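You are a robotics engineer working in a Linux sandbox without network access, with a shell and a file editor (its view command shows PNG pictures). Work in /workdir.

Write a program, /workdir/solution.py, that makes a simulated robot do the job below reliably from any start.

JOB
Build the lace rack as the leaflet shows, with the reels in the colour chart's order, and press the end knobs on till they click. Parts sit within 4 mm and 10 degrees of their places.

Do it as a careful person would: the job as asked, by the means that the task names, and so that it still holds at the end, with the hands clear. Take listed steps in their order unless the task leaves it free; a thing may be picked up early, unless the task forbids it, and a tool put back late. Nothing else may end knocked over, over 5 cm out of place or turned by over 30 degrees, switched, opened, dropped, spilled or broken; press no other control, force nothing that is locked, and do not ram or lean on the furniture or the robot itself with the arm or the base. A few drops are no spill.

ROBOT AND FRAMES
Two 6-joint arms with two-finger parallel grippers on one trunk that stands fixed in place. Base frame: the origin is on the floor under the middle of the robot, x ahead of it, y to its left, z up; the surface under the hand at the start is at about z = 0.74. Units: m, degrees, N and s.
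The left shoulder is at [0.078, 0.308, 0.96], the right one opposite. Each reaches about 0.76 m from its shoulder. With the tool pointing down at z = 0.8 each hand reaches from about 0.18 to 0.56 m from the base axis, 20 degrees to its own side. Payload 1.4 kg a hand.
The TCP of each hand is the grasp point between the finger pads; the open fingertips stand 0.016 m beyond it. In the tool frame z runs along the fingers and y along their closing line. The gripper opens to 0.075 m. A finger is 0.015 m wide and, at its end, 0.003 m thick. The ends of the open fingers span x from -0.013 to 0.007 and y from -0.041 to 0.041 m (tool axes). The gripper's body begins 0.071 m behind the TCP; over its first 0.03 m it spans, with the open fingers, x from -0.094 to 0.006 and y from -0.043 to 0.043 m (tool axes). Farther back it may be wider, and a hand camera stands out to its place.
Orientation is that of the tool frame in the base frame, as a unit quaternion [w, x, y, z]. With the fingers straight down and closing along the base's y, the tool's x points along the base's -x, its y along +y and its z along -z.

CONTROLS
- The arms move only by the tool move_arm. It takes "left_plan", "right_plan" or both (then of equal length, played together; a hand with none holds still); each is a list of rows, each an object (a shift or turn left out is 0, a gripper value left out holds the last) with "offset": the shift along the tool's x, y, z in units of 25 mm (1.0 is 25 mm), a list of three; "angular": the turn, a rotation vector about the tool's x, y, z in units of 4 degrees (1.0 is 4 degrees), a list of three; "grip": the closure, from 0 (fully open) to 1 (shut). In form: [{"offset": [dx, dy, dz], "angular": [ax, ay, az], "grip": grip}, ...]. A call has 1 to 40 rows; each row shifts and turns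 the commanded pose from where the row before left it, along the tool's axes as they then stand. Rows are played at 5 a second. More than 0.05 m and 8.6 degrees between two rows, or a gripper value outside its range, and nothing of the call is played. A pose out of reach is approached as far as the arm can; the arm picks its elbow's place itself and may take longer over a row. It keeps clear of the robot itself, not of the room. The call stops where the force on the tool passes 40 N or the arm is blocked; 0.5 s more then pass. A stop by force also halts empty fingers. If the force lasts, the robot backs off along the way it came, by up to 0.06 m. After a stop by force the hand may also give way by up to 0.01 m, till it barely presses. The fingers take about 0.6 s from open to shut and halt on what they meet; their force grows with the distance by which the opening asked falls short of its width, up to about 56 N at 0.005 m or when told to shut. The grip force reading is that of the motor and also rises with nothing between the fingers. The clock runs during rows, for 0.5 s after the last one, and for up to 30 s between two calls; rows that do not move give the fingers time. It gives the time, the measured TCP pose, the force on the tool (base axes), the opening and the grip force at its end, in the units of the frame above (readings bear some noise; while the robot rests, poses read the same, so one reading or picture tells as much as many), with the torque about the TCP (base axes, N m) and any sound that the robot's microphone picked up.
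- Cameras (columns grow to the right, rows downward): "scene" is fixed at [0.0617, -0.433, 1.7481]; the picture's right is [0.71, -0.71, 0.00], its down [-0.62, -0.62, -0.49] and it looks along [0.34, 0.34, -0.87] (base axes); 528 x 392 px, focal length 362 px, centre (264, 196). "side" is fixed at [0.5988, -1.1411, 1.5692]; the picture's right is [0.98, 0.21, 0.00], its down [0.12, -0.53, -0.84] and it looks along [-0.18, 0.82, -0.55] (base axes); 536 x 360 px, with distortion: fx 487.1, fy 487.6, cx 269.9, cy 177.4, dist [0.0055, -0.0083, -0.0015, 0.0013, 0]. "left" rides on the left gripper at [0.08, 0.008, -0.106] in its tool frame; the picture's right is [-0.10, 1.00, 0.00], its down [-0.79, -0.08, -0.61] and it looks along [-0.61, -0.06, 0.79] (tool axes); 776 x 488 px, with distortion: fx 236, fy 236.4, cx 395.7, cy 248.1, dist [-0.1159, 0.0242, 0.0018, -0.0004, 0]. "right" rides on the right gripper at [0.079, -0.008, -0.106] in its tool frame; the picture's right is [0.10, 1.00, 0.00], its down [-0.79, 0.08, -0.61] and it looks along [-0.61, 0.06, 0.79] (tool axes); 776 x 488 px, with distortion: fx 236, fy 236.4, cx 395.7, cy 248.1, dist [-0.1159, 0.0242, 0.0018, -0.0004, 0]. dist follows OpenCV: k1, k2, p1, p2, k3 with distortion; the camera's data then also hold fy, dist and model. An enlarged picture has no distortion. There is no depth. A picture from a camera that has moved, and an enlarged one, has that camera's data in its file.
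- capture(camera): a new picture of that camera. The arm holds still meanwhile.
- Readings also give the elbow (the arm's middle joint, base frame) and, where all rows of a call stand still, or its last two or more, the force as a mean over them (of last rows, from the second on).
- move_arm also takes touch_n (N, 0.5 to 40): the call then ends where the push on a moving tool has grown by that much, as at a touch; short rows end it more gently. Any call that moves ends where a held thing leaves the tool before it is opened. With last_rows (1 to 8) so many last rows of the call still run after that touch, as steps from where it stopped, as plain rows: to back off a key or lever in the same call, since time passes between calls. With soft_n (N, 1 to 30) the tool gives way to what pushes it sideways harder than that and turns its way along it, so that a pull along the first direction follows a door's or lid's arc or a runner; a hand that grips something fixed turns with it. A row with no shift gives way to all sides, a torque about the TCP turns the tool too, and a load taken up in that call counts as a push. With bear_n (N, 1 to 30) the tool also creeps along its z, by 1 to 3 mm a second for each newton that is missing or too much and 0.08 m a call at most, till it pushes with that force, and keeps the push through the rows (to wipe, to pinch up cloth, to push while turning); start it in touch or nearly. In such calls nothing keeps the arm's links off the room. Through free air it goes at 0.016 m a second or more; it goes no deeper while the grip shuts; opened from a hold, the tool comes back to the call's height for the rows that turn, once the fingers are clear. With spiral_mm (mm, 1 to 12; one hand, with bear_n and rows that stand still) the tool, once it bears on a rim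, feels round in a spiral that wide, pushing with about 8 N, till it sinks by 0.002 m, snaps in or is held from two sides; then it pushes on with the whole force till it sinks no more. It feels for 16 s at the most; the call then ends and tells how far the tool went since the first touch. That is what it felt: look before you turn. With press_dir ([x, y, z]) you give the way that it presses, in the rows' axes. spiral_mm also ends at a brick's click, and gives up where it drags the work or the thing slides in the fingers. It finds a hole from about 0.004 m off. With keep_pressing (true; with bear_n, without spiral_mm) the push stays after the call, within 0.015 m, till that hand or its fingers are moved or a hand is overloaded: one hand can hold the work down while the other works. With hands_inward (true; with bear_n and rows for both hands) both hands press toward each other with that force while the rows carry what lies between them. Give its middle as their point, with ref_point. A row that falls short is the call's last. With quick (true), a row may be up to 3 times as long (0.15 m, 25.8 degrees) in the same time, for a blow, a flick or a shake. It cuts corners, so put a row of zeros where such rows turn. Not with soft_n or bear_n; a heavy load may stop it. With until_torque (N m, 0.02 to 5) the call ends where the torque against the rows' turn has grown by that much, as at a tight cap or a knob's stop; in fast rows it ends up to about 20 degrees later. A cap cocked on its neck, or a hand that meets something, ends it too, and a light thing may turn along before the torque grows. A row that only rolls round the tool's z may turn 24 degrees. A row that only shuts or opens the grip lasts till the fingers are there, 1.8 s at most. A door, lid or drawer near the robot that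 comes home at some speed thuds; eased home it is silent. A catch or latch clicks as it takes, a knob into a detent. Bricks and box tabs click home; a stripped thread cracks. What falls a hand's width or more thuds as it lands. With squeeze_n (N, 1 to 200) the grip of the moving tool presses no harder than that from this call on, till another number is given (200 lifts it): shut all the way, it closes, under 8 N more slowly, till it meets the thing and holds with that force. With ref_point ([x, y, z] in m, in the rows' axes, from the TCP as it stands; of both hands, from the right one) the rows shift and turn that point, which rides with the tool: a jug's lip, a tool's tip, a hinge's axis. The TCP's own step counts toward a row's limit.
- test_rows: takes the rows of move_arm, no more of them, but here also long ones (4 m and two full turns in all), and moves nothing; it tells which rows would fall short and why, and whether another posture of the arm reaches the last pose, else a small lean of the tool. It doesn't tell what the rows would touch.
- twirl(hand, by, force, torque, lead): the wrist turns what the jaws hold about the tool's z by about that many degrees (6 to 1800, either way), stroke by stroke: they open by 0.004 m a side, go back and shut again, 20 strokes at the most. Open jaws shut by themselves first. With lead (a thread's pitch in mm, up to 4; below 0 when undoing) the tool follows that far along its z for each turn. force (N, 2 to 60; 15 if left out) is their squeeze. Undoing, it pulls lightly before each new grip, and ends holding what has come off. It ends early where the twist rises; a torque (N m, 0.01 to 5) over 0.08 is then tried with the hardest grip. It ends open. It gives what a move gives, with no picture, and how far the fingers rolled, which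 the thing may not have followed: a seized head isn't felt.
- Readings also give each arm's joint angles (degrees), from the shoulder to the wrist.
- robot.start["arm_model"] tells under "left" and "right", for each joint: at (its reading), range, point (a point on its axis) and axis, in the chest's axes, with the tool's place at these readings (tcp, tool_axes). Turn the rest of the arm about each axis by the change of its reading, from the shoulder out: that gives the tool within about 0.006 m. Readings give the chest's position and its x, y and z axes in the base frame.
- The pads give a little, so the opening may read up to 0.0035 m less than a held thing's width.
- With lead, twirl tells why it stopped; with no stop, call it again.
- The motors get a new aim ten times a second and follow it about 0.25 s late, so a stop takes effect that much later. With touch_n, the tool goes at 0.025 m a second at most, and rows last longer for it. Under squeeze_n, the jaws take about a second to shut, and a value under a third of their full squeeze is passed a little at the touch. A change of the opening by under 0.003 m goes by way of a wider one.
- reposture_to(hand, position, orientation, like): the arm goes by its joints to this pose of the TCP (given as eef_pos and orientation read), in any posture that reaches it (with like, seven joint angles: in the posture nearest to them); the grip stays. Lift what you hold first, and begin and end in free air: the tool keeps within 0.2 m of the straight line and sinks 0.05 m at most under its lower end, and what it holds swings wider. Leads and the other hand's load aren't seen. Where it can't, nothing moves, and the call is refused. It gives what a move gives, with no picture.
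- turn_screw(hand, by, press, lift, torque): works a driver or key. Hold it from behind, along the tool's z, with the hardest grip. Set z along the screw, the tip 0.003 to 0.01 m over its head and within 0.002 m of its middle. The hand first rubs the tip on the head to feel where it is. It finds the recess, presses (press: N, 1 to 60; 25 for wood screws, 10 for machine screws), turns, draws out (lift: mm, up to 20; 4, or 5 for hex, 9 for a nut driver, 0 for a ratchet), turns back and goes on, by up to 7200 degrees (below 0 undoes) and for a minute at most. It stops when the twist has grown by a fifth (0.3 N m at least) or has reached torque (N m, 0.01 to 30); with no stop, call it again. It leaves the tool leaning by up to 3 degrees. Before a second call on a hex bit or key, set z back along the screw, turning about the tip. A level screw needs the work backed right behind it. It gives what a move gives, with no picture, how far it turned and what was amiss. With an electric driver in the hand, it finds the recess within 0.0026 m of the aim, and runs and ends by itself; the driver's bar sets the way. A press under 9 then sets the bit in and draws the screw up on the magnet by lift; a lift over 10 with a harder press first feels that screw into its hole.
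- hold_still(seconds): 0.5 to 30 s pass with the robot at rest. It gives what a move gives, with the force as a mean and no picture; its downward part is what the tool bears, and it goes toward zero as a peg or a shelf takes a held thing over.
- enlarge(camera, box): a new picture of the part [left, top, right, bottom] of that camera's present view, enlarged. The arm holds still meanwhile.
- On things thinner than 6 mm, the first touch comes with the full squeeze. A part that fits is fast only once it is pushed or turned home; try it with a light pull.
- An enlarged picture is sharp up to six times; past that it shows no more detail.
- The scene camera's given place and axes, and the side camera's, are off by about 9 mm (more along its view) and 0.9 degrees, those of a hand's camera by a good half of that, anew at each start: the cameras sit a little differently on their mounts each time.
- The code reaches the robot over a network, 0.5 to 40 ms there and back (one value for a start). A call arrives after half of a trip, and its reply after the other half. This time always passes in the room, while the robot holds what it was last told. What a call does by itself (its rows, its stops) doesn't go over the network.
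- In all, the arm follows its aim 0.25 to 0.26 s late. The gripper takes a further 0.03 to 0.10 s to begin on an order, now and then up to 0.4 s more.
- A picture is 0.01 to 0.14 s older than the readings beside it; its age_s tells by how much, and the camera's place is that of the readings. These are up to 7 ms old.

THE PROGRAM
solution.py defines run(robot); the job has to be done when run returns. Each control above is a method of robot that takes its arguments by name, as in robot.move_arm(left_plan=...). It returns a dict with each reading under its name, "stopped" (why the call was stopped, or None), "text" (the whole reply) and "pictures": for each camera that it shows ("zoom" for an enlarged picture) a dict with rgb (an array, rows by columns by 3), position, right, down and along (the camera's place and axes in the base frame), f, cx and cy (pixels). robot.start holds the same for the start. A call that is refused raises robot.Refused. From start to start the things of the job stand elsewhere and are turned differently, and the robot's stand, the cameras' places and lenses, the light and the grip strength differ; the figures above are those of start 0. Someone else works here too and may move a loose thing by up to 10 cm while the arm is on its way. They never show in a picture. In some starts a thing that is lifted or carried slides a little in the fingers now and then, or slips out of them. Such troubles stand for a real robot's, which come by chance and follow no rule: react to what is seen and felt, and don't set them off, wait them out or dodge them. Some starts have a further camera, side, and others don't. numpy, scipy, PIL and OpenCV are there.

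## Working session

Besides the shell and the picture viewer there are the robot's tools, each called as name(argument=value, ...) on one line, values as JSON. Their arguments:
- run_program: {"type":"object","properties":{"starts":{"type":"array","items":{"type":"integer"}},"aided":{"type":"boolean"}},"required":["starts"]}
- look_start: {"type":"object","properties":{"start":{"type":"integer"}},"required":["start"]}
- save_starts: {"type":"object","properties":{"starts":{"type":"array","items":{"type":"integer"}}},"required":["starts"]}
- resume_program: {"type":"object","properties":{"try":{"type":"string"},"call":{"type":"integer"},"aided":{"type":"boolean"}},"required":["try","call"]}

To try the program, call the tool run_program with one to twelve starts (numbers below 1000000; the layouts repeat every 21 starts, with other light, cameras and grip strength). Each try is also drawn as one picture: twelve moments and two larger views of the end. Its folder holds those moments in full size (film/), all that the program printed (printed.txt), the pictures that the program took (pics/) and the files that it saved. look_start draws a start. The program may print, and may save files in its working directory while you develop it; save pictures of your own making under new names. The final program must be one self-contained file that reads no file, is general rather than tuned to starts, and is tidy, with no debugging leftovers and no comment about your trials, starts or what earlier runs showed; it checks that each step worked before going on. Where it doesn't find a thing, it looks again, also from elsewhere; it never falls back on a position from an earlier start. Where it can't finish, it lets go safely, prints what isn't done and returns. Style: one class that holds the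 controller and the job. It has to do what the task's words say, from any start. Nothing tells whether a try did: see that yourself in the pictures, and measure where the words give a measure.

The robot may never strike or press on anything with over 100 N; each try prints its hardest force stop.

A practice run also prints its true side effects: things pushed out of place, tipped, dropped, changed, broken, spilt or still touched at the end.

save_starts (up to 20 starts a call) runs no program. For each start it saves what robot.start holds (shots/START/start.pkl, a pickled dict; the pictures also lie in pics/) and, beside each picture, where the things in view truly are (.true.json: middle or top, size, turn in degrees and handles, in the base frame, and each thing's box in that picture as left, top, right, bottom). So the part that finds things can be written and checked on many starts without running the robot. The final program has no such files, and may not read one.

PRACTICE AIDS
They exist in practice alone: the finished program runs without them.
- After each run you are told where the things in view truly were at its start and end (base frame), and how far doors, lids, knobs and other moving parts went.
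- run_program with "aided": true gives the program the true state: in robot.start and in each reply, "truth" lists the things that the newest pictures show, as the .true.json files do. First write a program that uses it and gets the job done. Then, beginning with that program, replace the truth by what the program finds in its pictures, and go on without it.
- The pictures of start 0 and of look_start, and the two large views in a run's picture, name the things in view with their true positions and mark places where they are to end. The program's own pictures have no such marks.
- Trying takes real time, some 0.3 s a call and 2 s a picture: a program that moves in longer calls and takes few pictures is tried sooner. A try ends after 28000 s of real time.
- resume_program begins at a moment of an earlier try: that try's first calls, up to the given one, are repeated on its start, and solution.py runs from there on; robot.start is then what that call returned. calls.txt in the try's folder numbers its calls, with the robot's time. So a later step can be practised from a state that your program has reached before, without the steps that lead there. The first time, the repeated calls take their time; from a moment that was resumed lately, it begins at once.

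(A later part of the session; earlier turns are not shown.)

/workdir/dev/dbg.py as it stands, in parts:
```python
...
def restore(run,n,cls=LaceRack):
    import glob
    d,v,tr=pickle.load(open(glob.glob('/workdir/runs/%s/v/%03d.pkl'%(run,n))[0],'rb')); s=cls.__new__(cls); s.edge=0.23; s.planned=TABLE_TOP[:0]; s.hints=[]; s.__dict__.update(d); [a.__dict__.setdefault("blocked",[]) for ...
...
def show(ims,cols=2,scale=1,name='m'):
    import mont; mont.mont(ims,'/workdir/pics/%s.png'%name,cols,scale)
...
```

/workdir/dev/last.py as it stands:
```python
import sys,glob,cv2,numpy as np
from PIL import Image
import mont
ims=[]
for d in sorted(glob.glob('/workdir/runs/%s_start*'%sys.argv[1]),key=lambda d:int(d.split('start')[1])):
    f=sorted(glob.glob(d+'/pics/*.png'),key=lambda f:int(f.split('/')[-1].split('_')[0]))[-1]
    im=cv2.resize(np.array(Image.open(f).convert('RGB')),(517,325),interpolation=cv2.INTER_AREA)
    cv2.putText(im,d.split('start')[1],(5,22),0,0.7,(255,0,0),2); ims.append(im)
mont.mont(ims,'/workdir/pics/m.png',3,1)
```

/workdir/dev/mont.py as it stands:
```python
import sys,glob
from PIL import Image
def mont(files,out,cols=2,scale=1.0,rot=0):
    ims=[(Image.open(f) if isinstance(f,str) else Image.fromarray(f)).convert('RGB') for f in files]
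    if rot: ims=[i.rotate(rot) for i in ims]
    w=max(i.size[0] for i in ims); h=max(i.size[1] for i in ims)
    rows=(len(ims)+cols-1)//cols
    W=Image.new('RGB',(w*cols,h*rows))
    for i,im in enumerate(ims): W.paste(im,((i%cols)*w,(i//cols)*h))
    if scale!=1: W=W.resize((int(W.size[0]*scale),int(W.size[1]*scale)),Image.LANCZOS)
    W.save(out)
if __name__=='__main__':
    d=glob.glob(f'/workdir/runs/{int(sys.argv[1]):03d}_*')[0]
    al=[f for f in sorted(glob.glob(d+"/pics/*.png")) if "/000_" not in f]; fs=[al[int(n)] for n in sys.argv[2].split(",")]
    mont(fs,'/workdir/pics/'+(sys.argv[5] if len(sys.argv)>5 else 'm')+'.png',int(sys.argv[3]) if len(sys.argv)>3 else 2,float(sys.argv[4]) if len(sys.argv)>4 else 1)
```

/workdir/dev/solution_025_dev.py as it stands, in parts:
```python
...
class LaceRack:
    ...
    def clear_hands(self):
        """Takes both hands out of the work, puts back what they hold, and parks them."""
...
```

run_program(starts=[210,211,212,213,214,215,216,217,218,219,220,221])

```text
start 210: the program ran to its end; ended at 1054 s after 610 calls; force stops 0; side effects: none; picture: runs/029_start210/film.png
truly, at the start (base frame, m): rack base middle [0.478, 0.057, 0.757], turned 29.0 degrees; stepped upright middle [0.452, 0.457, 0.824], turned -93.0 degrees; brass rod middle [0.445, 0.3, 0.764], turned 7.0 degrees; lace reel middle [0.572, -0.269, 0.776], turned 90.0 degrees; lace reel middle [0.573, -0.379, 0.776], turned 90.0 degrees; lace reel middle [0.392, -0.27, 0.776], turned 90.0 degrees; lace reel middle [0.393, -0.38, 0.776], turned 90.0 degrees; brass rod middle [0.501, 0.307, 0.764], turned -173.0 degrees; lace reel middle [0.392, -0.325, 0.776], turned 90.0 degrees; lace reel middle [0.482, -0.214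, 0.776], turned 90.0 degrees; lace reel middle [0.482, -0.324, 0.776], turned 90.0 degrees; lace reel middle [0.483, -0.379, 0.776], turned 90.0 degrees; brass rod middle [0.554, 0.314, 0.764], turned 7.0 degrees; lace reel middle [0.392, -0.215, 0.776], turned 90.0 degrees; lace reel middle [0.572, -0.324, 0.776], turned 90.0 degrees; lace reel middle [0.482, -0.269, 0.776], turned 90.0 degrees
truly, at the end (base frame, m): rack base middle [0.4, 0.045, 0.757], turned -89.0 degrees; stepped upright middle [0.4, 0.092, 0.836], turned -89.0 degrees; brass rod middle [0.325, 0.058, 0.819], turned 172.0 degrees; lace reel middle [0.324, 0.066, 0.818], turned 89.0 degrees; lace reel middle [0.325, 0.048, 0.817], turned 89.0 degrees; lace reel middle [0.325, 0.03, 0.816], turned 90.0 degrees; lace reel middle [0.326, 0.004, 0.815], turned 90.0 degrees; brass rod middle [0.4, 0.059, 0.854], turned 172.0 degrees; lace reel middle [0.4, 0.069, 0.853], turned 2.0 degrees; lace reel middle [0.4, 0.051, 0.852], turned 58.0 degrees; lace reel middle [0.401, 0.024, 0.851], turned 90.0 degrees; lace reel middle [0.454, -0.064, 0.756], turned -55.0 degrees; brass rod middle [0.475, 0.061, 0.889], turned 1.0 degrees; lace reel middle [0.392, -0.215, 0.776], turned -112.0 degrees; lace reel middle [0.572, -0.324, 0.776], turned -112.0 degrees; lace reel middle [0.482, -0.269, 0.776], turned -112.0 degrees
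the upright: the upright has slipped from the fingers
the red reel: the arm stopped: the held thing has left the tool
the pink reel: the pink has slipped from the fingers
the pink reel: the pink is not where it was
the pink reel: the pink is not where it was
the pink reel: the pink is not where it was
the pink reel: the pink is not where it was
the pink reel: the pink is not where it was
the pink reel: the pink is not where it was
the pink reel: the pink is not where it was
Not done: the pink reel, the black reel, the white reel, the brown reel, the grey reel, the first knob, checking the first knob, the second knob, checking the second knob, the third knob, checking the third knob, setting the upright straight

start 211: the program ran to its end; ended at 332 s after 186 calls; force stops 0; side effects: none; picture: runs/029_start211/film.png
truly, at the start (base frame, m): rack base middle [0.427, 0.104, 0.757], turned -108.0 degrees; stepped upright middle [0.501, 0.532, 0.824], turned -99.0 degrees; brass rod middle [0.31, 0.331, 0.764], turned 28.0 degrees; lace reel middle [0.549, -0.217, 0.776], turned 0.0 degrees; lace reel middle [0.503, -0.318, 0.776], turned 0.0 degrees; lace reel middle [0.384, -0.143, 0.776], turned 0.0 degrees; lace reel middle [0.339, -0.244, 0.776], turned 0.0 degrees; brass rod middle [0.36, 0.357, 0.764], turned -152.0 degrees; lace reel middle [0.362, -0.194, 0.776], turned 0.0 degrees; lace reel middle [0.489, -0.13, 0.776], turned 0.0 degrees; lace reel middle [0.444, -0.231, 0.776], turned 0.0 degrees; lace reel middle [0.421, -0.281, 0.776], turned 0.0 degrees; brass rod middle [0.407, 0.382, 0.764], turned 28.0 degrees; lace reel middle [0.407, -0.093, 0.776], turned 0.0 degrees; lace reel middle [0.526, -0.268, 0.776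], turned 0.0 degrees; lace reel middle [0.466, -0.18, 0.776], turned 0.0 degrees
truly, at the end (base frame, m): rack base middle [0.379, 0.079, 0.757], turned -95.0 degrees; stepped upright middle [0.383, 0.127, 0.836], turned -94.0 degrees; brass rod middle [0.305, 0.1, 0.819], turned -4.0 degrees; lace reel middle [0.549, -0.217, 0.776], turned 0.0 degrees; lace reel middle [0.503, -0.318, 0.776], turned 0.0 degrees; lace reel middle [0.384, -0.143, 0.776], turned 0.0 degrees; lace reel middle [0.339, -0.244, 0.776], turned 0.0 degrees; brass rod middle [0.428, 0.197, 0.747], turned 63.0 degrees; lace reel middle [0.362, -0.194, 0.776], turned 0.0 degrees; lace reel middle [0.489, -0.13, 0.776], turned 0.0 degrees; lace reel middle [0.444, -0.231, 0.776], turned 0.0 degrees; lace reel middle [0.421, -0.281, 0.776], turned 0.0 degrees; brass rod middle [0.408, 0.382, 0.764], turned 27.0 degrees; lace reel middle [0.407, -0.093, 0.776], turned 0.0 degrees; lace reel middle [0.526, -0.268, 0.776], turned 0.0 degrees; lace reel middle [0.466, -0.18, 0.776], turned 0.0 degrees
the middle rod: the middle rod has slipped from the fingers
the middle rod: the left hand cannot get at the middle rod
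the middle rod: the left hand cannot get at the middle rod
the middle rod: the left hand cannot get at the middle rod
the middle rod: the left hand cannot get at the middle rod
the middle rod: the left hand cannot get at the middle rod
the middle rod: the left hand cannot get at the middle rod
the middle rod: the left hand cannot get at the middle rod
Not done: the middle rod, the high rod, the red reel, the orange reel, the yellow reel, the green reel, the teal reel, the blue reel, the purple reel, the pink reel, the black reel, the white reel, the brown reel, the grey reel, the first knob, checking the first knob, the second knob, checking the second knob, the third knob, checking the third knob, setting the upright straight

start 212: the program ran to its end; ended at 1613 s after 1014 calls; force stops 0; side effects: none; picture: runs/029_start212/film.png
truly, at the start (base frame, m): rack base middle [0.442, -0.061, 0.757], turned 1.0 degrees; stepped upright middle [0.424, 0.374, 0.824], turned -91.0 degrees; brass rod middle [0.404, 0.247, 0.764], turned 0.0 degrees; lace reel middle [0.433, -0.322, 0.776], turned 90.0 degrees; lace reel middle [0.422, -0.431, 0.776], turned 90.0 degrees; lace reel middle [0.254, -0.304, 0.776], turned 90.0 degrees; lace reel middle [0.243, -0.414, 0.776], turned 90.0 degrees; brass rod middle [0.46, 0.247, 0.764], turned -179.0 degrees; lace reel middle [0.248, -0.359, 0.776], turned 90.0 degrees; lace reel middle [0.349, -0.258, 0.776], turned 90.0 degrees; lace reel middle [0.338, -0.368, 0.776], turned 90.0 degrees; lace reel middle [0.333, -0.423, 0.776], turned 90.0 degrees; brass rod middle [0.514, 0.247, 0.764], turned 0.0 degrees; lace reel middle [0.259, -0.249, 0.776], turned 90.0 degrees; lace reel middle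 [0.428, -0.377, 0.776], turned 90.0 degrees; lace reel middle [0.343, -0.313, 0.776], turned 90.0 degrees
truly, at the end (base frame, m): rack base middle [0.408, -0.022, 0.757], turned -106.0 degrees; stepped upright middle [0.42, 0.023, 0.836], turned -106.0 degrees; brass rod middle [0.339, 0.012, 0.818], turned -6.0 degrees; lace reel middle [0.341, 0.019, 0.817], turned 74.0 degrees; lace reel middle [0.336, 0.002, 0.817], turned 73.0 degrees; lace reel middle [0.331, -0.016, 0.816], turned -7.0 degrees; lace reel middle [0.327, -0.033, 0.815], turned -11.0 degrees; brass rod middle [0.411, -0.008, 0.853], turned 154.0 degrees; lace reel middle [0.413, -0.001, 0.852], turned -11.0 degrees; lace reel middle [0.408, -0.018, 0.852], turned -11.0 degrees; lace reel middle [0.404, -0.036, 0.851], turned -11.0 degrees; lace reel middle [0.399, -0.053, 0.85], turned -8.0 degrees; brass rod middle [0.483, -0.028, 0.888], turned -6.0 degrees; lace reel middle [0.486, -0.021, 0.888], turned -11.0 degrees; lace reel middle [0.481, -0.038, 0.887], turned -11.0 degrees; lace reel middle [0.476, -0.056, 0.886], turned 77.0 degrees
the low rod: the low rod has slipped from the fingers
the blue reel: the blue has slipped from the fingers
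the brown reel: the brown has slipped from the fingers
the brown reel: the right hand cannot get at the brown
the brown reel: the right hand cannot get at the brown
the second knob: the second knob is not where it was
the third knob: the third knob has slipped from the fingers
the third knob: the left hand falls short of its aim
the third knob: the third knob is nowhere to be seen
The lace rack is built.

start 213: the program ran to its end; ended at 1387 s after 595 calls; force stops 0; side effects: none; picture: runs/029_start213/film.png
truly, at the start (base frame, m): rack base middle [0.43, 0.093, 0.757], turned -91.0 degrees; stepped upright middle [0.413, 0.52, 0.824], turned -96.0 degrees; brass rod middle [0.372, 0.302, 0.764], turned -15.0 degrees; lace reel middle [0.502, -0.168, 0.776], turned 0.0 degrees; lace reel middle [0.523, -0.276, 0.776], turned 0.0 degrees; lace reel middle [0.325, -0.201, 0.776], turned 0.0 degrees; lace reel middle [0.346, -0.309, 0.776], turned 0.0 degrees; brass rod middle [0.427, 0.288, 0.764], turned 166.0 degrees; lace reel middle [0.336, -0.255, 0.776], turned 0.0 degrees; lace reel middle [0.404, -0.131, 0.776], turned 0.0 degrees; lace reel middle [0.424, -0.239, 0.776], turned 0.0 degrees; lace reel middle [0.434, -0.293, 0.776], turned 0.0 degrees; brass rod middle [0.479, 0.274, 0.764], turned -15.0 degrees; lace reel middle [0.315, -0.147, 0.776], turned 0.0 degrees; lace reel middle [0.513, -0.222, 0.776], turned 0.0 degrees; lace reel middle [0.414, -0.185, 0.776], turned 0.0 degrees
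truly, at the end (base frame, m): rack base middle [0.377, 0.066, 0.757], turned -96.0 degrees; stepped upright middle [0.464, 0.139, 0.786], turned -96.0 degrees; brass rod middle [0.377, 0.299, 0.769], turned -21.0 degrees; lace reel middle [0.502, -0.168, 0.776], turned 0.0 degrees; lace reel middle [0.523, -0.276, 0.776], turned 0.0 degrees; lace reel middle [0.325, -0.201, 0.776], turned 0.0 degrees; lace reel middle [0.346, -0.309, 0.776], turned 0.0 degrees; brass rod middle [0.427, 0.291, 0.764], turned 165.0 degrees; lace reel middle [0.336, -0.255, 0.776], turned 0.0 degrees; lace reel middle [0.404, -0.131, 0.776], turned 0.0 degrees; lace reel middle [0.424, -0.239, 0.776], turned 0.0 degrees; lace reel middle [0.434, -0.293, 0.776], turned 0.0 degrees; brass rod middle [0.482, 0.286, 0.766], turned -46.0 degrees; lace reel middle [0.315, -0.147, 0.776], turned 0.0 degrees; lace reel middle [0.513, -0.222, 0.776], turned 0.0 degrees; lace reel middle [0.414, -0.185, 0.776], turned 0.0 degrees
the upright: the upright has slipped from the fingers
the upright: the upright is nowhere to be seen
the upright: the left hand cannot get at the upright
the upright: the left hand cannot get at the upright
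the upright: the left hand cannot get at the upright
the upright: the upright is nowhere to be seen
the upright: the left hand cannot get at the upright
the upright: the upright is nowhere to be seen
Not done: the upright, the low rod, the middle rod, the high rod, the red reel, the orange reel, the yellow reel, the green reel, the teal reel, the blue reel, the purple reel, the pink reel, the black reel, the white reel, the brown reel, the grey reel, the first knob, checking the first knob, the second knob, checking the second knob, the third knob, checking the third knob, setting the upright straight

start 214: the program ran to its end; ended at 1101 s after 698 calls; force stops 0; side effects: none; picture: runs/029_start214/film.png
truly, at the start (base frame, m): rack base middle [0.404, 0.132, 0.757], turned 85.0 degrees; stepped upright middle [0.496, 0.577, 0.824], turned -71.0 degrees; brass rod middle [0.453, 0.407, 0.764], turned -8.0 degrees; lace reel middle [0.533, -0.175, 0.776], turned 90.0 degrees; lace reel middle [0.531, -0.285, 0.776], turned 90.0 degrees; lace reel middle [0.353, -0.172, 0.776], turned 90.0 degrees; lace reel middle [0.351, -0.282, 0.776], turned 90.0 degrees; brass rod middle [0.509, 0.399, 0.764], turned 172.0 degrees; lace reel middle [0.352, -0.227, 0.776], turned 90.0 degrees; lace reel middle [0.443, -0.118, 0.776], turned 90.0 degrees; lace reel middle [0.442, -0.228, 0.776], turned 90.0 degrees; lace reel middle [0.441, -0.283, 0.776], turned 90.0 degrees; brass rod middle [0.562, 0.392, 0.764], turned -8.0 degrees; lace reel middle [0.353, -0.117, 0.776], turned 90.0 degrees; lace reel middle [0.532, -0.23, 0.776], turned 90.0 degrees; lace reel middle [0.443, -0.173, 0.776], turned 90.0 degrees
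truly, at the end (base frame, m): rack base middle [0.378, 0.073, 0.757], turned -93.0 degrees; stepped upright middle [0.382, 0.119, 0.836], turned -93.0 degrees; brass rod middle [0.304, 0.091, 0.818], turned 164.0 degrees; lace reel middle [0.305, 0.098, 0.817], turned -6.0 degrees; lace reel middle [0.303, 0.079, 0.816], turned 86.0 degrees; lace reel middle [0.302, 0.061, 0.815], turned 85.0 degrees; lace reel middle [0.301, 0.035, 0.813], turned 87.0 degrees; brass rod middle [0.379, 0.088, 0.853], turned -6.0 degrees; lace reel middle [0.379, 0.094, 0.852], turned 3.0 degrees; lace reel middle [0.378, 0.076, 0.851], turned 3.0 degrees; lace reel middle [0.376, 0.058, 0.85], turned 86.0 degrees; lace reel middle [0.374, 0.031, 0.848], turned 1.0 degrees; brass rod middle [0.454, 0.081, 0.888], turned 164.0 degrees; lace reel middle [0.455, 0.09, 0.888], turned 0.0 degrees; lace reel middle [0.453, 0.063, 0.886], turned 7.0 degrees; lace reel middle [0.442, -0.175, 0.777], turned -1.0 degrees
the middle rod: the middle rod has slipped from the fingers
the red reel: the red has slipped from the fingers
the brown reel: the brown has slipped from the fingers
the brown reel: the brown is not where it was
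the brown reel: the brown is not where it was
the brown reel: something holds the right hand back
the brown reel: the brown is not where it was
the brown reel: the brown is not where it was
the brown reel: the brown is not where it was
the brown reel: the brown is not where it was
Not done: the brown reel, the grey reel, the first knob, checking the first knob, the second knob, checking the second knob, the third knob, checking the third knob, setting the upright straight

start 215: the program ran to its end; ended at 904 s after 586 calls; force stops 0; side effects: none; picture: runs/029_start215/film.png
truly, at the start (base frame, m): rack base middle [0.46, 0.096, 0.757], turned 83.0 degrees; stepped upright middle [0.54, 0.531, 0.824], turned -91.0 degrees; brass rod middle [0.521, 0.301, 0.764], turned 2.0 degrees; lace reel middle [0.608, -0.249, 0.776], turned 0.0 degrees; lace reel middle [0.585, -0.356, 0.776], turned 0.0 degrees; lace reel middle [0.433, -0.211, 0.776], turned 0.0 degrees; lace reel middle [0.409, -0.318, 0.776], turned 0.0 degrees; brass rod middle [0.577, 0.303, 0.764], turned -178.0 degrees; lace reel middle [0.421, -0.265, 0.776], turned 0.0 degrees; lace reel middle [0.532, -0.176, 0.776], turned 0.0 degrees; lace reel middle [0.509, -0.284, 0.776], turned 0.0 degrees; lace reel middle [0.497, -0.337, 0.776], turned 0.0 degrees; brass rod middle [0.631, 0.305, 0.764], turned 2.0 degrees; lace reel middle [0.444, -0.157, 0.776], turned 0.0 degrees; lace reel middle [0.597, -0.303, 0.776], turned 0.0 degrees; lace reel middle [0.52, -0.23, 0.776], turned 0.0 degrees
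truly, at the end (base frame, m): rack base middle [0.37, 0.067, 0.757], turned -104.0 degrees; stepped upright middle [0.38, 0.112, 0.836], turned -104.0 degrees; brass rod middle [0.3, 0.098, 0.818], turned -3.0 degrees; lace reel middle [0.302, 0.107, 0.817], turned 74.0 degrees; lace reel middle [0.298, 0.089, 0.816], turned 74.0 degrees; lace reel middle [0.293, 0.072, 0.816], turned 21.0 degrees; lace reel middle [0.288, 0.046, 0.814], turned 77.0 degrees; brass rod middle [0.373, 0.08, 0.853], turned 155.0 degrees; lace reel middle [0.375, 0.088, 0.852], turned -8.0 degrees; lace reel middle [0.37, 0.07, 0.851], turned 75.0 degrees; lace reel middle [0.366, 0.052, 0.851], turned 77.0 degrees; lace reel middle [0.36, 0.026, 0.849], turned -7.0 degrees; brass rod middle [0.445, 0.062, 0.888], turned -3.0 degrees; lace reel middle [0.447, 0.071, 0.888], turned -9.0 degrees; lace reel middle [0.441, 0.046, 0.886], turned 81.0 degrees; lace reel middle [0.484, -0.184, 0.763], turned 76.0 degrees
the orange reel: the arm stopped: the held thing has left the tool
the brown reel: the brown has slipped from the fingers
the brown reel: the right hand cannot get at the brown
the brown reel: the right hand cannot get at the brown
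the brown reel: the right hand cannot get at the brown
the brown reel: the right hand cannot get at the brown
the brown reel: the right hand cannot get at the brown
the brown reel: the right hand cannot get at the brown
the brown reel: the right hand cannot get at the brown
Not done: the brown reel, the grey reel, the first knob, checking the first knob, the second knob, checking the second knob, the third knob, checking the third knob, setting the upright straight

start 216: the program ran to its end; ended at 341 s after 176 calls; force stops 0; side effects: none; picture: runs/029_start216/film.png
truly, at the start (base frame, m): rack base middle [0.412, 0.119, 0.757], turned -180.0 degrees; stepped upright middle [0.46, 0.601, 0.824], turned -110.0 degrees; brass rod middle [0.524, 0.391, 0.764], turned -5.0 degrees; lace reel middle [0.572, -0.184, 0.776], turned 90.0 degrees; lace reel middle [0.54, -0.289, 0.776], turned 90.0 degrees; lace reel middle [0.399, -0.131, 0.776], turned 90.0 degrees; lace reel middle [0.367, -0.236, 0.776], turned 90.0 degrees; brass rod middle [0.58, 0.386, 0.764], turned 175.0 degrees; lace reel middle [0.383, -0.184, 0.776], turned 90.0 degrees; lace reel middle [0.501, -0.105, 0.776], turned 90.0 degrees; lace reel middle [0.469, -0.21, 0.776], turned 90.0 degrees; lace reel middle [0.453, -0.263, 0.776], turned 90.0 degrees; brass rod middle [0.634, 0.382, 0.764], turned -5.0 degrees; lace reel middle [0.415, -0.079, 0.776], turned 90.0 degrees; lace reel middle [0.556, -0.236, 0.776], turned 90.0 degrees; lace reel middle [0.485, -0.157, 0.776], turned 90.0 degrees
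truly, at the end (base frame, m): rack base middle [0.363, 0.089, 0.757], turned -100.0 degrees; stepped upright middle [0.371, 0.136, 0.836], turned -100.0 degrees; brass rod middle [0.455, 0.343, 0.747], turned 2.0 degrees; lace reel middle [0.572, -0.184, 0.776], turned 90.0 degrees; lace reel middle [0.54, -0.289, 0.776], turned 90.0 degrees; lace reel middle [0.399, -0.131, 0.776], turned 90.0 degrees; lace reel middle [0.367, -0.236, 0.776], turned 90.0 degrees; brass rod middle [0.579, 0.386, 0.764], turned 175.0 degrees; lace reel middle [0.383, -0.184, 0.776], turned 90.0 degrees; lace reel middle [0.501, -0.105, 0.776], turned 90.0 degrees; lace reel middle [0.469, -0.21, 0.776], turned 90.0 degrees; lace reel middle [0.453, -0.263, 0.776], turned 90.0 degrees; brass rod middle [0.633, 0.382, 0.764], turned -5.0 degrees; lace reel middle [0.415, -0.079, 0.776], turned 90.0 degrees; lace reel middle [0.556, -0.236, 0.776], turned 90.0 degrees; lace reel middle [0.485, -0.157, 0.776], turned 90.0 degrees
the upright: the upright has slipped from the fingers
the low rod: the low rod has slipped from the fingers
the low rod: the left hand cannot get at the low rod
the low rod: the left hand cannot get at the low rod
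the low rod: the left hand cannot get at the low rod
the low rod: the left hand cannot get at the low rod
the low rod: the left hand cannot get at the low rod
the low rod: the left hand cannot get at the low rod
the low rod: the left hand cannot get at the low rod
Not done: the low rod, the middle rod, the high rod, the red reel, the orange reel, the yellow reel, the green reel, the teal reel, the blue reel, the purple reel, the pink reel, the black reel, the white reel, the brown reel, the grey reel, the first knob, checking the first knob, the second knob, checking the second knob, the third knob, checking the third knob, setting the upright straight

start 217: the program ran to its end; ended at 1088 s after 487 calls; force stops 0; side effects: none; picture: runs/029_start217/film.png
truly, at the start (base frame, m): rack base middle [0.358, -0.05, 0.757], turned 178.0 degrees; stepped upright middle [0.475, 0.382, 0.824], turned -84.0 degrees; brass rod middle [0.349, 0.17, 0.764], turned -3.0 degrees; lace reel middle [0.483, -0.321, 0.776], turned 90.0 degrees; lace reel middle [0.498, -0.43, 0.776], turned 90.0 degrees; lace reel middle [0.305, -0.346, 0.776], turned 90.0 degrees; lace reel middle [0.32, -0.455, 0.776], turned 90.0 degrees; brass rod middle [0.405, 0.167, 0.764], turned 177.0 degrees; lace reel middle [0.312, -0.401, 0.776], turned 90.0 degrees; lace reel middle [0.386, -0.279, 0.776], turned 90.0 degrees; lace reel middle [0.402, -0.388, 0.776], turned 90.0 degrees; lace reel middle [0.409, -0.443, 0.776], turned 90.0 degrees; brass rod middle [0.459, 0.165, 0.764], turned -3.0 degrees; lace reel middle [0.297, -0.292, 0.776], turned 90.0 degrees; lace reel middle [0.491, -0.376, 0.776], turned 90.0 degrees; lace reel middle [0.394, -0.334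, 0.776], turned 90.0 degrees
truly, at the end (base frame, m): rack base middle [0.408, -0.029, 0.757], turned -101.0 degrees; stepped upright middle [0.458, -0.006, 0.788], turned -132.0 degrees; brass rod middle [0.349, 0.17, 0.764], turned -3.0 degrees; lace reel middle [0.483, -0.321, 0.776], turned 90.0 degrees; lace reel middle [0.498, -0.43, 0.776], turned 90.0 degrees; lace reel middle [0.305, -0.346, 0.776], turned 90.0 degrees; lace reel middle [0.32, -0.455, 0.776], turned 90.0 degrees; brass rod middle [0.405, 0.183, 0.766], turned -139.0 degrees; lace reel middle [0.312, -0.401, 0.776], turned 90.0 degrees; lace reel middle [0.386, -0.279, 0.776], turned 90.0 degrees; lace reel middle [0.402, -0.388, 0.776], turned 90.0 degrees; lace reel middle [0.409, -0.443, 0.776], turned 90.0 degrees; brass rod middle [0.459, 0.165, 0.764], turned -3.0 degrees; lace reel middle [0.297, -0.292, 0.776], turned 90.0 degrees; lace reel middle [0.491, -0.376, 0.776], turned 90.0 degrees; lace reel middle [0.394, -0.334, 0.776], turned 90.0 degrees
the upright: the arm stopped: stopped in row 11 (left hand): the arm was blocked; the commanded pose is now the measured one
the upright: the upright has slipped from the fingers
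the upright: the upright is nowhere to be seen
the upright: the left hand cannot get at the upright
the upright: the upright is nowhere to be seen
the upright: the upright is nowhere to be seen
the upright: the upright is nowhere to be seen
the upright: the upright is nowhere to be seen
Not done: the upright, the low rod, the middle rod, the high rod, the red reel, the orange reel, the yellow reel, the green reel, the teal reel, the blue reel, the purple reel, the pink reel, the black reel, the white reel, the brown reel, the grey reel, the first knob, checking the first knob, the second knob, checking the second knob, the third knob, checking the third knob, setting the upright straight

start 218: the program ran to its end; ended at 1364 s after 874 calls; force stops 0; side effects: none; picture: runs/029_start218/film.png
truly, at the start (base frame, m): rack base middle [0.507, 0.049, 0.757], turned -17.0 degrees; stepped upright middle [0.473, 0.441, 0.824], turned -105.0 degrees; brass rod middle [0.444, 0.28, 0.764], turned 6.0 degrees; lace reel middle [0.48, -0.268, 0.776], turned 90.0 degrees; lace reel middle [0.485, -0.378, 0.776], turned 90.0 degrees; lace reel middle [0.301, -0.276, 0.776], turned 90.0 degrees; lace reel middle [0.305, -0.386, 0.776], turned 90.0 degrees; brass rod middle [0.5, 0.286, 0.764], turned -173.0 degrees; lace reel middle [0.303, -0.331, 0.776], turned 90.0 degrees; lace reel middle [0.388, -0.217, 0.776], turned 90.0 degrees; lace reel middle [0.393, -0.327, 0.776], turned 90.0 degrees; lace reel middle [0.395, -0.382, 0.776], turned 90.0 degrees; brass rod middle [0.554, 0.292, 0.764], turned 6.0 degrees; lace reel middle [0.298, -0.221, 0.776], turned 90.0 degrees; lace reel middle [0.483, -0.323, 0.776], turned 90.0 degrees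; lace reel middle [0.39, -0.272, 0.776], turned 90.0 degrees
truly, at the end (base frame, m): rack base middle [0.421, -0.004, 0.757], turned -103.0 degrees; stepped upright middle [0.431, 0.042, 0.836], turned -103.0 degrees; brass rod middle [0.351, 0.027, 0.818], turned -3.0 degrees; lace reel middle [0.352, 0.034, 0.817], turned 76.0 degrees; lace reel middle [0.348, 0.017, 0.817], turned 77.0 degrees; lace reel middle [0.345, -0.001, 0.816], turned -9.0 degrees; lace reel middle [0.341, -0.019, 0.815], turned 79.0 degrees; brass rod middle [0.423, 0.01, 0.853], turned 164.0 degrees; lace reel middle [0.425, 0.018, 0.853], turned -12.0 degrees; lace reel middle [0.421, 0.0, 0.852], turned 78.0 degrees; lace reel middle [0.417, -0.017, 0.851], turned -14.0 degrees; lace reel middle [0.413, -0.035, 0.85], turned -9.0 degrees; brass rod middle [0.496, -0.006, 0.888], turned -3.0 degrees; lace reel middle [0.498, 0.002, 0.888], turned -8.0 degrees; lace reel middle [0.494, -0.016, 0.887], turned -7.0 degrees; lace reel middle [0.49, -0.034, 0.886], turned -9.0 degrees
the upright: the arm stopped: stopped in row 11 (right hand): the held thing left the tool; the commanded pose is now the measured one
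the middle rod: the middle rod has slipped from the fingers
the teal reel: the teal has slipped from the fingers
the purple reel: the purple has slipped from the fingers
the purple reel: the right hand cannot get at the purple
the purple reel: the purple is not where it was
the purple reel: the purple is not where it was
the grey reel: the grey lies otherwise than it seemed
the first knob: the arm stopped: the held thing has left the tool
The lace rack is built.

start 219: the program ran to its end; ended at 1550 s after 947 calls; force stops 1, the hardest at 40 N; side effects: lr knob1 on the floor; picture: runs/029_start219/film.png
truly, at the start (base frame, m): rack base middle [0.38, -0.097, 0.757], turned -117.0 degrees; stepped upright middle [0.454, 0.385, 0.824], turned -91.0 degrees; brass rod middle [0.251, 0.201, 0.764], turned 25.0 degrees; lace reel middle [0.488, -0.387, 0.776], turned 90.0 degrees; lace reel middle [0.463, -0.495, 0.776], turned 90.0 degrees; lace reel middle [0.312, -0.347, 0.776], turned 90.0 degrees; lace reel middle [0.288, -0.455, 0.776], turned 90.0 degrees; brass rod middle [0.302, 0.225, 0.764], turned -155.0 degrees; lace reel middle [0.3, -0.401, 0.776], turned 90.0 degrees; lace reel middle [0.412, -0.314, 0.776], turned 90.0 degrees; lace reel middle [0.388, -0.421, 0.776], turned 90.0 degrees; lace reel middle [0.375, -0.475, 0.776], turned 90.0 degrees; brass rod middle [0.35, 0.248, 0.764], turned 25.0 degrees; lace reel middle [0.324, -0.294, 0.776], turned 90.0 degrees; lace reel middle [0.475, -0.441, 0.776], turned 90.0 degrees; lace reel middle [0.4, -0.367, 0.776], turned 90.0 degrees
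truly, at the end (base frame, m): rack base middle [0.417, -0.011, 0.757], turned -107.0 degrees; stepped upright middle [0.43, 0.031, 0.837], turned -107.0 degrees; brass rod middle [0.349, 0.022, 0.818], turned -15.0 degrees; lace reel middle [0.351, 0.03, 0.817], turned 73.0 degrees; lace reel middle [0.346, 0.012, 0.815], turned 72.0 degrees; lace reel middle [0.341, -0.005, 0.814], turned 40.0 degrees; lace reel middle [0.334, -0.03, 0.812], turned -7.0 degrees; brass rod middle [0.42, -0.001, 0.853], turned 2.0 degrees; lace reel middle [0.422, 0.006, 0.852], turned -11.0 degrees; lace reel middle [0.417, -0.011, 0.85], turned -8.0 degrees; lace reel middle [0.412, -0.029, 0.849], turned -8.0 degrees; lace reel middle [0.405, -0.053, 0.846], turned 72.0 degrees; brass rod middle [0.491, -0.024, 0.888], turned -12.0 degrees; lace reel middle [0.494, -0.015, 0.887], turned -11.0 degrees; lace reel middle [0.488, -0.033, 0.885], turned -8.0 degrees; lace reel middle [0.483, -0.05, 0.884], turned -8.0 degrees
the upright: the arm stopped: the held thing has left the tool
the low rod: the low rod has slipped from the fingers
the green reel: the green has slipped from the fingers
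the grey reel: the arm stopped: the held thing has left the tool
the first knob: the first knob has slipped from the fingers
the first knob: the first knob is nowhere to be seen
the first knob: the right hand falls short of its aim
the first knob: the first knob is nowhere to be seen
the first knob: the first knob is nowhere to be seen
the first knob: the right hand falls short of its aim
self.play(hand, way(np.interp(eased(count) * length[-1], length, parts), -best[1]))
    ~~~~~~~~~^^^^^^^^^^^^^^^^^^^^^^^^^^^^^^^^^^^^^^^^^^^^^^^^^^^^^^^^^^^^^^^^^^^^^^^^^^
  File "solution.py", line 986, in play
    reply = self.send(**{hand: self.rows_along(hand, path, 0 if push is None else push)})
  File "solution.py", line 944, in send
    raise Trouble('the arm stopped: %s' % reply['stopped'])
<run_path>.Trouble: the arm stopped: stopped in row 2 (right hand): the force on the tool passed its limit at 40 N (the readings are from after the stop); the commanded pose is now the measured one

start 220: the program ran to its end; ended at 780 s after 470 calls; force stops 0; side effects: none; picture: runs/029_start220/film.png
truly, at the start (base frame, m): rack base middle [0.515, -0.062, 0.757], turned 175.0 degrees; stepped upright middle [0.407, 0.402, 0.824], turned -53.0 degrees; brass rod middle [0.492, 0.178, 0.764], turned -9.0 degrees; lace reel middle [0.511, -0.302, 0.776], turned 0.0 degrees; lace reel middle [0.515, -0.412, 0.776], turned 0.0 degrees; lace reel middle [0.331, -0.309, 0.776], turned 0.0 degrees; lace reel middle [0.335, -0.418, 0.776], turned 0.0 degrees; brass rod middle [0.548, 0.169, 0.764], turned 171.0 degrees; lace reel middle [0.333, -0.364, 0.776], turned 0.0 degrees; lace reel middle [0.419, -0.25, 0.776], turned 0.0 degrees; lace reel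 middle [0.423, -0.36, 0.776], turned 0.0 degrees; lace reel middle [0.425, -0.415, 0.776], turned 0.0 degrees; brass rod middle [0.601, 0.161, 0.764], turned -9.0 degrees; lace reel middle [0.329, -0.254, 0.776], turned 0.0 degrees; lace reel middle [0.513, -0.357, 0.776], turned 0.0 degrees; lace reel middle [0.421, -0.305, 0.776], turned 0.0 degrees
truly, at the end (base frame, m): rack base middle [0.416, -0.02, 0.757], turned -110.0 degrees; stepped upright middle [0.432, 0.025, 0.836], turned -110.0 degrees; brass rod middle [0.35, 0.02, 0.819], turned -11.0 degrees; lace reel middle [0.353, 0.029, 0.818], turned 76.0 degrees; lace reel middle [0.348, 0.012, 0.817], turned 99.0 degrees; lace reel middle [0.338, -0.015, 0.816], turned -10.0 degrees; lace reel middle [0.393, -0.215, 0.76], turned 65.0 degrees; brass rod middle [0.421, -0.006, 0.854], turned 160.0 degrees; lace reel middle [0.333, -0.364, 0.776], turned -85.0 degrees; lace reel middle [0.419, -0.251, 0.776], turned -152.0 degrees; lace reel middle [0.423, -0.36, 0.776], turned -85.0 degrees; lace reel middle [0.425, -0.415, 0.776], turned -85.0 degrees; brass rod middle [0.491, -0.032, 0.889], turned -20.0 degrees; lace reel middle [0.329, -0.254, 0.776], turned -85.0 degrees; lace reel middle [0.513, -0.357, 0.776], turned -85.0 degrees; lace reel middle [0.421, -0.305, 0.776], turned -85.0 degrees
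the green reel: the green has slipped from the fingers
the green reel: the green is not where it was
the green reel: the green is not where it was
the green reel: the right hand cannot get at the green
the green reel: the green is not where it was
the green reel: the green is not where it was
the green reel: the green is not where it was
the green reel: the green is not where it was
Not done: the green reel, the teal reel, the blue reel, the purple reel, the pink reel, the black reel, the white reel, the brown reel, the grey reel, the first knob, checking the first knob, the second knob, checking the second knob, the third knob, checking the third knob, setting the upright straight

start 221: the program ran to its end; ended at 2514 s after 1396 calls; force stops 0; side effects: none; picture: runs/029_start221/film.png
truly, at the start (base frame, m): rack base middle [0.388, 0.07, 0.757], turned 110.0 degrees; stepped upright middle [0.36, 0.482, 0.824], turned -123.0 degrees; brass rod middle [0.397, 0.328, 0.764], turned 0.0 degrees; lace reel middle [0.443, -0.244, 0.776], turned 90.0 degrees; lace reel middle [0.446, -0.354, 0.776], turned 90.0 degrees; lace reel middle [0.263, -0.249, 0.776], turned 90.0 degrees; lace reel middle [0.266, -0.359, 0.776], turned 90.0 degrees; brass rod middle [0.453, 0.328, 0.764], turned -180.0 degrees; lace reel middle [0.265, -0.304, 0.776], turned 90.0 degrees; lace reel middle [0.351, -0.192, 0.776], turned 90.0 degrees; lace reel middle [0.355, -0.302, 0.776], turned 90.0 degrees; lace reel middle [0.356, -0.357, 0.776], turned 90.0 degrees; brass rod middle [0.507, 0.327, 0.764], turned 0.0 degrees; lace reel middle [0.261, -0.194, 0.776], turned 90.0 degrees; lace reel middle [0.445, -0.299, 0.776], turned 90.0 degrees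; lace reel middle [0.353, -0.247, 0.776], turned 90.0 degrees
truly, at the end (base frame, m): rack base middle [0.387, 0.013, 0.757], turned -109.0 degrees; stepped upright middle [0.4, 0.055, 0.837], turned -109.0 degrees; brass rod middle [0.319, 0.049, 0.818], turned 0.0 degrees; lace reel middle [0.322, 0.056, 0.817], turned 71.0 degrees; lace reel middle [0.316, 0.039, 0.815], turned -10.0 degrees; lace reel middle [0.31, 0.022, 0.814], turned 70.0 degrees; lace reel middle [0.304, 0.005, 0.812], turned 47.0 degrees; brass rod middle [0.39, 0.024, 0.853], turned 143.0 degrees; lace reel middle [0.392, 0.031, 0.852], turned -10.0 degrees; lace reel middle [0.386, 0.014, 0.85], turned -10.0 degrees; lace reel middle [0.381, -0.003, 0.849], turned -10.0 degrees; lace reel middle [0.375, -0.02, 0.847], turned 11.0 degrees; brass rod middle [0.46, -0.002, 0.888], turned 0.0 degrees; lace reel middle [0.461, 0.0, 0.886], turned -10.0 degrees; lace reel middle [0.455, -0.017, 0.885], turned -10.0 degrees; lace reel middle [0.45, -0.034, 0.883], turned -10.0 degrees
the upright: the arm stopped: the held thing has left the tool
the middle rod: the middle rod has slipped from the fingers
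the middle rod: the left hand cannot get at the middle rod
the red reel: the red has slipped from the fingers
the pink reel: the arm stopped: the held thing has left the tool
the third knob: the third knob has slipped from the fingers
the third knob: the third knob is nowhere to be seen
the third knob: the third knob is nowhere to be seen
the third knob: the third knob is nowhere to be seen
the third knob: the third knob is nowhere to be seen
the third knob: the third knob is nowhere to be seen
the third knob: the third knob is nowhere to be seen
the third knob: the third knob is nowhere to be seen
Not done: the third knob, checking the third knob, setting the upright straight
```

```bash
cd /workdir/runs; for d in 029*; do echo "== $d"; grep -E "INJECT|TROUBLE|PICK .* (-|0\.[0-8])|CRASH| lean " $d/trace.txt | sed 's/; the commanded.*//' | cut -c1-110 | awk '{k=$0; sub(/^ *[0-9]+ +[0-9]+ /,"",k); if(k!=p && k!=q) print; q=p; p=k}' | head -24; done
```

```text
== 029_start210
  139  64 INJECT upright left 4 18 [0.4755, 0.4346, 0.9548] 0.0
  139  64 TROUBLE the upright has slipped from the fingers
  346 224 INJECT red right 2 6 [0.5555, -0.2708, 0.8036] 0.0172
  346 224 TROUBLE the arm stopped: the held thing has left the tool
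  606 413 INJECT pink right 15 26 [0.4431, -0.131, 1.0506] 0.0001
  606 413 TROUBLE the pink has slipped from the fingers
  664 440 TROUBLE the pink is not where it was
== 029_start211
  190 124 INJECT middle rod left 3 8 [0.3846, 0.3231, 0.8348] 0.0001
  190 124 TROUBLE the middle rod has slipped from the fingers
  216 136 PICK middle rod left -0.6694
  216 136 TROUBLE the left hand cannot get at the middle rod
  236 144 PICK middle rod left -0.6599
  255 152 PICK middle rod left -0.6130
  274 160 PICK middle rod left -0.7050
  293 168 PICK middle rod left -0.6977
  312 176 PICK middle rod left -0.7682
  332 184 PICK middle rod left -0.7950
== 029_start212
  185 102 INJECT low rod left 2 6 [0.4055, 0.2377, 0.7867] 0.0002
  185 102 TROUBLE the low rod has slipped from the fingers
  519 362 INJECT blue right 3 6 [0.3409, -0.2601, 0.8234] 0.0004
  519 362 TROUBLE the blue has slipped from the fingers
  722 518 INJECT brown right 5 20 [0.3666, -0.3167, 0.9196] 0.0002
  722 518 TROUBLE the brown has slipped from the fingers
  748 532 PICK brown right -1.5702
  748 532 TROUBLE the right hand cannot get at the brown
  769 540 PICK brown right -1.0999
 1048 708 TROUBLE the second knob is not where it was
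 1152 769 INJECT third knob left 31 39 [0.2985, -0.1606, 0.9113] 0.0
 1152 769 TROUBLE the third knob has slipped from the fingers
 1205 794 TROUBLE the left hand falls short of its aim
 1381 881 TROUBLE the third knob is nowhere to be seen
 1479 932 PICK third knob right -0.1471
 1594 995 lean 2.3677
 1609 1005 lean 0.2314
== 029_start213
  118  58 INJECT upright left 12 19 [0.4484, 0.2188, 0.971] 0.0
  118  58 TROUBLE the upright has slipped from the fingers
  296 134 TROUBLE the upright is nowhere to be seen
  505 222 PICK upright left -1.4141
  505 222 TROUBLE the left hand cannot get at the upright
  630 274 PICK upright left -1.2419
  736 318 PICK upright left -1.1002
  926 398 TROUBLE the upright is nowhere to be seen
 1176 504 PICK upright left -1.2677
 1176 504 TROUBLE the left hand cannot get at the upright
 1387 593 TROUBLE the upright is nowhere to be seen
== 029_start214
  248 150 INJECT middle rod left 6 9 [0.4314, 0.2769, 0.8587] 0.0
  248 150 TROUBLE the middle rod has slipped from the fingers
  273 162 PICK middle rod left -0.2942
  393 254 INJECT red right 14 24 [0.3716, -0.0283, 1.019] 0.0
  393 254 TROUBLE the red has slipped from the fingers
  746 518 INJECT brown right 5 6 [0.4369, -0.1725, 0.8496] 0.0001
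  746 518 TROUBLE the brown has slipped from the fingers
  814 552 TROUBLE the brown is not where it was
  940 612 TROUBLE something holds the right hand back
== 029_start215
  371 246 INJECT orange right 2 6 [0.573, -0.3516, 0.8067] 0.0176
  371 246 TROUBLE the arm stopped: the held thing has left the tool
  698 490 INJECT brown right 5 11 [0.4759, -0.1342, 0.8674] 0.0003
  698 490 TROUBLE the brown has slipped from the fingers
  747 514 PICK brown right -0.8459
  747 514 TROUBLE the right hand cannot get at the brown
  768 522 PICK brown right -1.1817
  787 530 PICK brown right -1.1685
  806 538 PICK brown right -0.8116
  844 556 PICK brown right -1.7032
  865 564 PICK brown right -1.1605
  904 582 PICK brown right -1.7796
== 029_start216
  119  56 INJECT upright left 3 6 [0.4748, 0.597, 0.8969] 0.0002
  119  56 TROUBLE the upright has slipped from the fingers
  205 112 INJECT low rod left 4 11 [0.4618, 0.3311, 0.8225] 0.0003
  205 112 TROUBLE the low rod has slipped from the fingers
  230 124 PICK low rod left -1.2671
  230 124 TROUBLE the left hand cannot get at the low rod
  249 132 PICK low rod left -1.4579
  268 140 PICK low rod left -1.4417
  286 148 PICK low rod left -1.3399
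  305 156 PICK low rod left -1.3105
  322 164 PICK low rod left -1.3541
  341 172 PICK low rod left -1.2974
== 029_start217
   81  38 TROUBLE the arm stopped: stopped in row 11 (left hand): the arm was blocked
  156  76 INJECT upright left 13 19 [0.4685, 0.063, 0.9874] 0.0
  156  76 TROUBLE the upright has slipped from the fingers
  323 152 TROUBLE the upright is nowhere to be seen
  451 208 PICK upright left -1.1681
  451 208 TROUBLE the left hand cannot get at the upright
  582 265 TROUBLE the upright is nowhere to be seen
== 029_start218
  134  67 TROUBLE the arm stopped: stopped in row 11 (right hand): the held thing left the tool
  267 164 INJECT middle rod left 4 7 [0.4796, 0.2074, 0.8464] 0.0
  267 164 TROUBLE the middle rod has slipped from the fingers
  531 357 INJECT teal right 13 21 [0.393, -0.1112, 1.03] 0.0004
  531 357 TROUBLE the teal has slipped from the fingers
  559 370 PICK teal right -0.3056
  656 435 INJECT purple right 11 21 [0.415, -0.1787, 1.0276] 0.0
  656 435 TROUBLE the purple has slipped from the fingers
  682 448 PICK purple right -0.5453
  682 448 TROUBLE the right hand cannot get at the purple
  701 456 PICK purple right 0.0540
  713 460 TROUBLE the purple is not where it was
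  740 470 PICK purple right -0.1665
  777 486 PICK purple right -0.4831
  959 621 TROUBLE the grey lies otherwise than it seemed
 1037 668 INJECT first knob left 2 6 [0.276, 0.4176, 0.7729] 0.0213
 1037 668 TROUBLE the arm stopped: the held thing has left the tool
 1344 855 lean 2.4875
 1360 865 lean 0.3763
== 029_start219
  139  75 INJECT upright left 2 6 [0.4727, 0.3912, 0.889] 0.0276
  139  75 TROUBLE the arm stopped: the held thing has left the tool
  189 113 PICK low rod left 0.2100
  204 121 INJECT low rod left 2 6 [0.2595, 0.1891, 0.7808] 0.0
  204 121 TROUBLE the low rod has slipped from the fingers
  232 134 PICK low rod left -0.1119
  284 171 PICK middle rod left 0.3378
  327 211 PICK high rod left 0.8108
  484 329 INJECT green right 5 6 [0.2818, -0.4678, 0.8482] 0.0003
  484 329 TROUBLE the green has slipped from the fingers
  777 550 INJECT grey right 2 6 [0.4946, -0.3362, 0.8164] 0.0168
  777 550 TROUBLE the arm stopped: the held thing has left the tool
  864 606 INJECT first knob left 22 33 [0.3395, -0.1215, 1.013] 0.0
  864 606 TROUBLE the first knob has slipped from the fingers
 1007 674 TROUBLE the first knob is nowhere to be seen
 1137 736 TROUBLE the right hand falls short of its aim
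 1548 935 TROUBLE the right hand falls short of its aim
 1550 937 CRASH Traceback (most recent call last):
== 029_start220
  417 289 INJECT green right 13 24 [0.3801, -0.1923, 0.9817] 0.0
  417 289 TROUBLE the green has slipped from the fingers
  452 306 TROUBLE the green is not where it was
  556 354 PICK green right -0.9212
  556 354 TROUBLE the right hand cannot get at the green
  584 366 TROUBLE the green is not where it was
== 029_start221
  345 153 INJECT upright left 2 6 [0.3697, 0.4728, 0.8756] 0.0277
  345 153 TROUBLE the arm stopped: the held thing has left the tool
  448 233 INJECT middle rod left 2 6 [0.4582, 0.3115, 0.7873] 0.0001
  448 233 TROUBLE the middle rod has slipped from the fingers
  473 245 PICK middle rod left -0.8148
  473 245 TROUBLE the left hand cannot get at the middle rod
  590 331 INJECT red right 4 6 [0.4327, -0.2472, 0.8312] 0.0001
  590 331 TROUBLE the red has slipped from the fingers
  836 515 INJECT pink right 2 6 [0.3497, -0.3563, 0.8121] 0.0172
  836 515 TROUBLE the arm stopped: the held thing has left the tool
 1218 779 INJECT third knob left 25 38 [0.3692, -0.0126, 0.9832] 0.0001
 1218 779 TROUBLE the third knob has slipped from the fingers
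 1415 870 TROUBLE the third knob is nowhere to be seen
```

```bash
cd /workdir/dev
cp solution_025_dev.py ../solution.py; python3 last.py 029
```

```text
(no output)
```

```bash
cd /workdir/runs; f(){ grep -v "head pan" $1/trace.txt | awk -v a=$2 -v b=$3 '$2>=a && $2<=b' | grep -v "  pic .* z1.0 " | cut -c1-150 | head -$4; echo; }; echo 217; f 029_start217 30 39 8; echo 210; f 029_start210 426 441 12; echo 214; f 029_start214 540 553 10; echo 220; f 029_start220 296 307 10; echo 219; f 029_start219 930 937 8
```

```text
217
   37  30   candidate base 2.3465 [350.3 -46.8 180. ]
   37  30   candidate base 2.2115 [344.9 -45.  178.7]
   37  30   candidate base 1.6033 [354.1 -48.2  -0.1]
   37  30   candidate base 1.5090 [367.9 -57.9  -0.5]
   37  30   candidate base 1.2243 [ 401.6 -147.7  -95.6]
   37  30   candidate base 1.1436 [355.1 -85.9 -72.4]
   37  30   candidate base 0.8897 [384.1 -92.5 -48.6]
   37  30   candidate base 0.7763 [374.3 -53.   60.4]

210
  633 426    pic 134 right pink not in view
  633 426   candidate pink 1.2216 [441.4 -64.1 109.1]
  633 426   candidate pink 1.2100 [439.9 -59.8 -85.1]
  633 426   candidate pink 1.2050 [ 781.1 -224.   133.5]
  633 426   candidate pink 1.1569 [458.7 -59.4  13.7]
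  633 426   candidate pink 1.1229 [431.9 -81.2  -2.6]
  633 426   candidate pink 1.1106 [428.3 -59.3 -42.4]
  633 426   candidate pink 1.1045 [424.4 -75.8  -4.2]
  633 426   candidate pink 1.0883 [458.7 -79.2 -20.4]
  633 426   candidate pink 1.0763 [443.4 -78.4 100.9]
  633 426   candidate pink 1.0720 [465.8 -82.  -24.2]
  633 426   candidate pink 1.0124 [441.9 -50.3  60.3]

214
  795 542    pic 165 right brown not in view
  795 542    pic 165 right brown not in view
  795 542    pic 164 right brown not in view
  795 542    pic 167 right brown not in view
  795 542    pic 165 right brown not in view
  795 542    pic 164 right brown not in view
  795 542    pic 167 right brown not in view
  795 542    pic 165 right brown not in view
  795 542    pic 164 right brown not in view
  795 542   candidate brown 1.7289 [ 667.7 -132.   -67.6]

220
  443 302   candidate green 1.6612 [ 619.3 -429.6   75.2]
  443 302   candidate green 1.5947 [ 620.3 -432.  -104.6]
  443 302   candidate green 1.3681 [ 599.4 -425.9 -106.2]
  443 302   candidate green 1.2417 [ 604.4 -437.5   -2. ]
  443 302   candidate green 1.2206 [ 364.4 -218.8   18.7]
  443 302   candidate green 1.1735 [ 365.7 -224.3   38.8]
  443 302   candidate green 1.1640 [ 395.6 -222.7 -159.9]
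  443 302   candidate green 1.1522 [ 638.9 -452.4  -14.8]
  443 302   candidate green 1.1264 [ 654.3 -455.5  -26.7]
  443 302   candidate green 1.0986 [ 621.8 -446.8   22.3]

219
 1537 931    pic 306 right first knob not in view
 1537 931    pic 304 right first knob not in view
 1537 931    pic 306 right first knob not in view
 1537 931   candidate first knob 1.4884 [ 621.  -447.8 -102.4]
 1537 931   candidate first knob 1.3612 [ 618.  -447.9  -24.7]
 1537 931   candidate first knob 1.3185 [ 610.8 -300.5    8.5]
 1537 931   candidate first knob 1.2857 [ 610.  -301.1 -110.3]
 1537 931   candidate first knob 1.2645 [ 620.2 -303.3  -87.5]
```

```bash
cd /workdir/dev; cat > /tmp/a.py <<'E'
from dbg import *
import re
ims=[]
for run,call in (('029_start210',440),('029_start214',552),('029_start215',514),('029_start220',306),('029_start211',136),('029_start216',124)):
    ns=[int(m.group(2)) for m in re.finditer(r'^ *\d+ +(\d+) +pic (\d+)',open('/workdir/runs/%s/trace.txt'%run).read(),re.M) if int(m.group(1))<=call]
    n=max(ns); s,v,_=restore(run,n); im=cv2.resize(v.rgb,(517,325),interpolation=cv2.INTER_AREA); cv2.putText(im,run[-3:]+' %d'%n,(5,22),0,0.7,(255,0,0),2); ims.append(im)
show(ims,3)
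E
PYTHONPATH=.:$PYTHONPATH python3 /tmp/a.py
```

```text
(no output)
```

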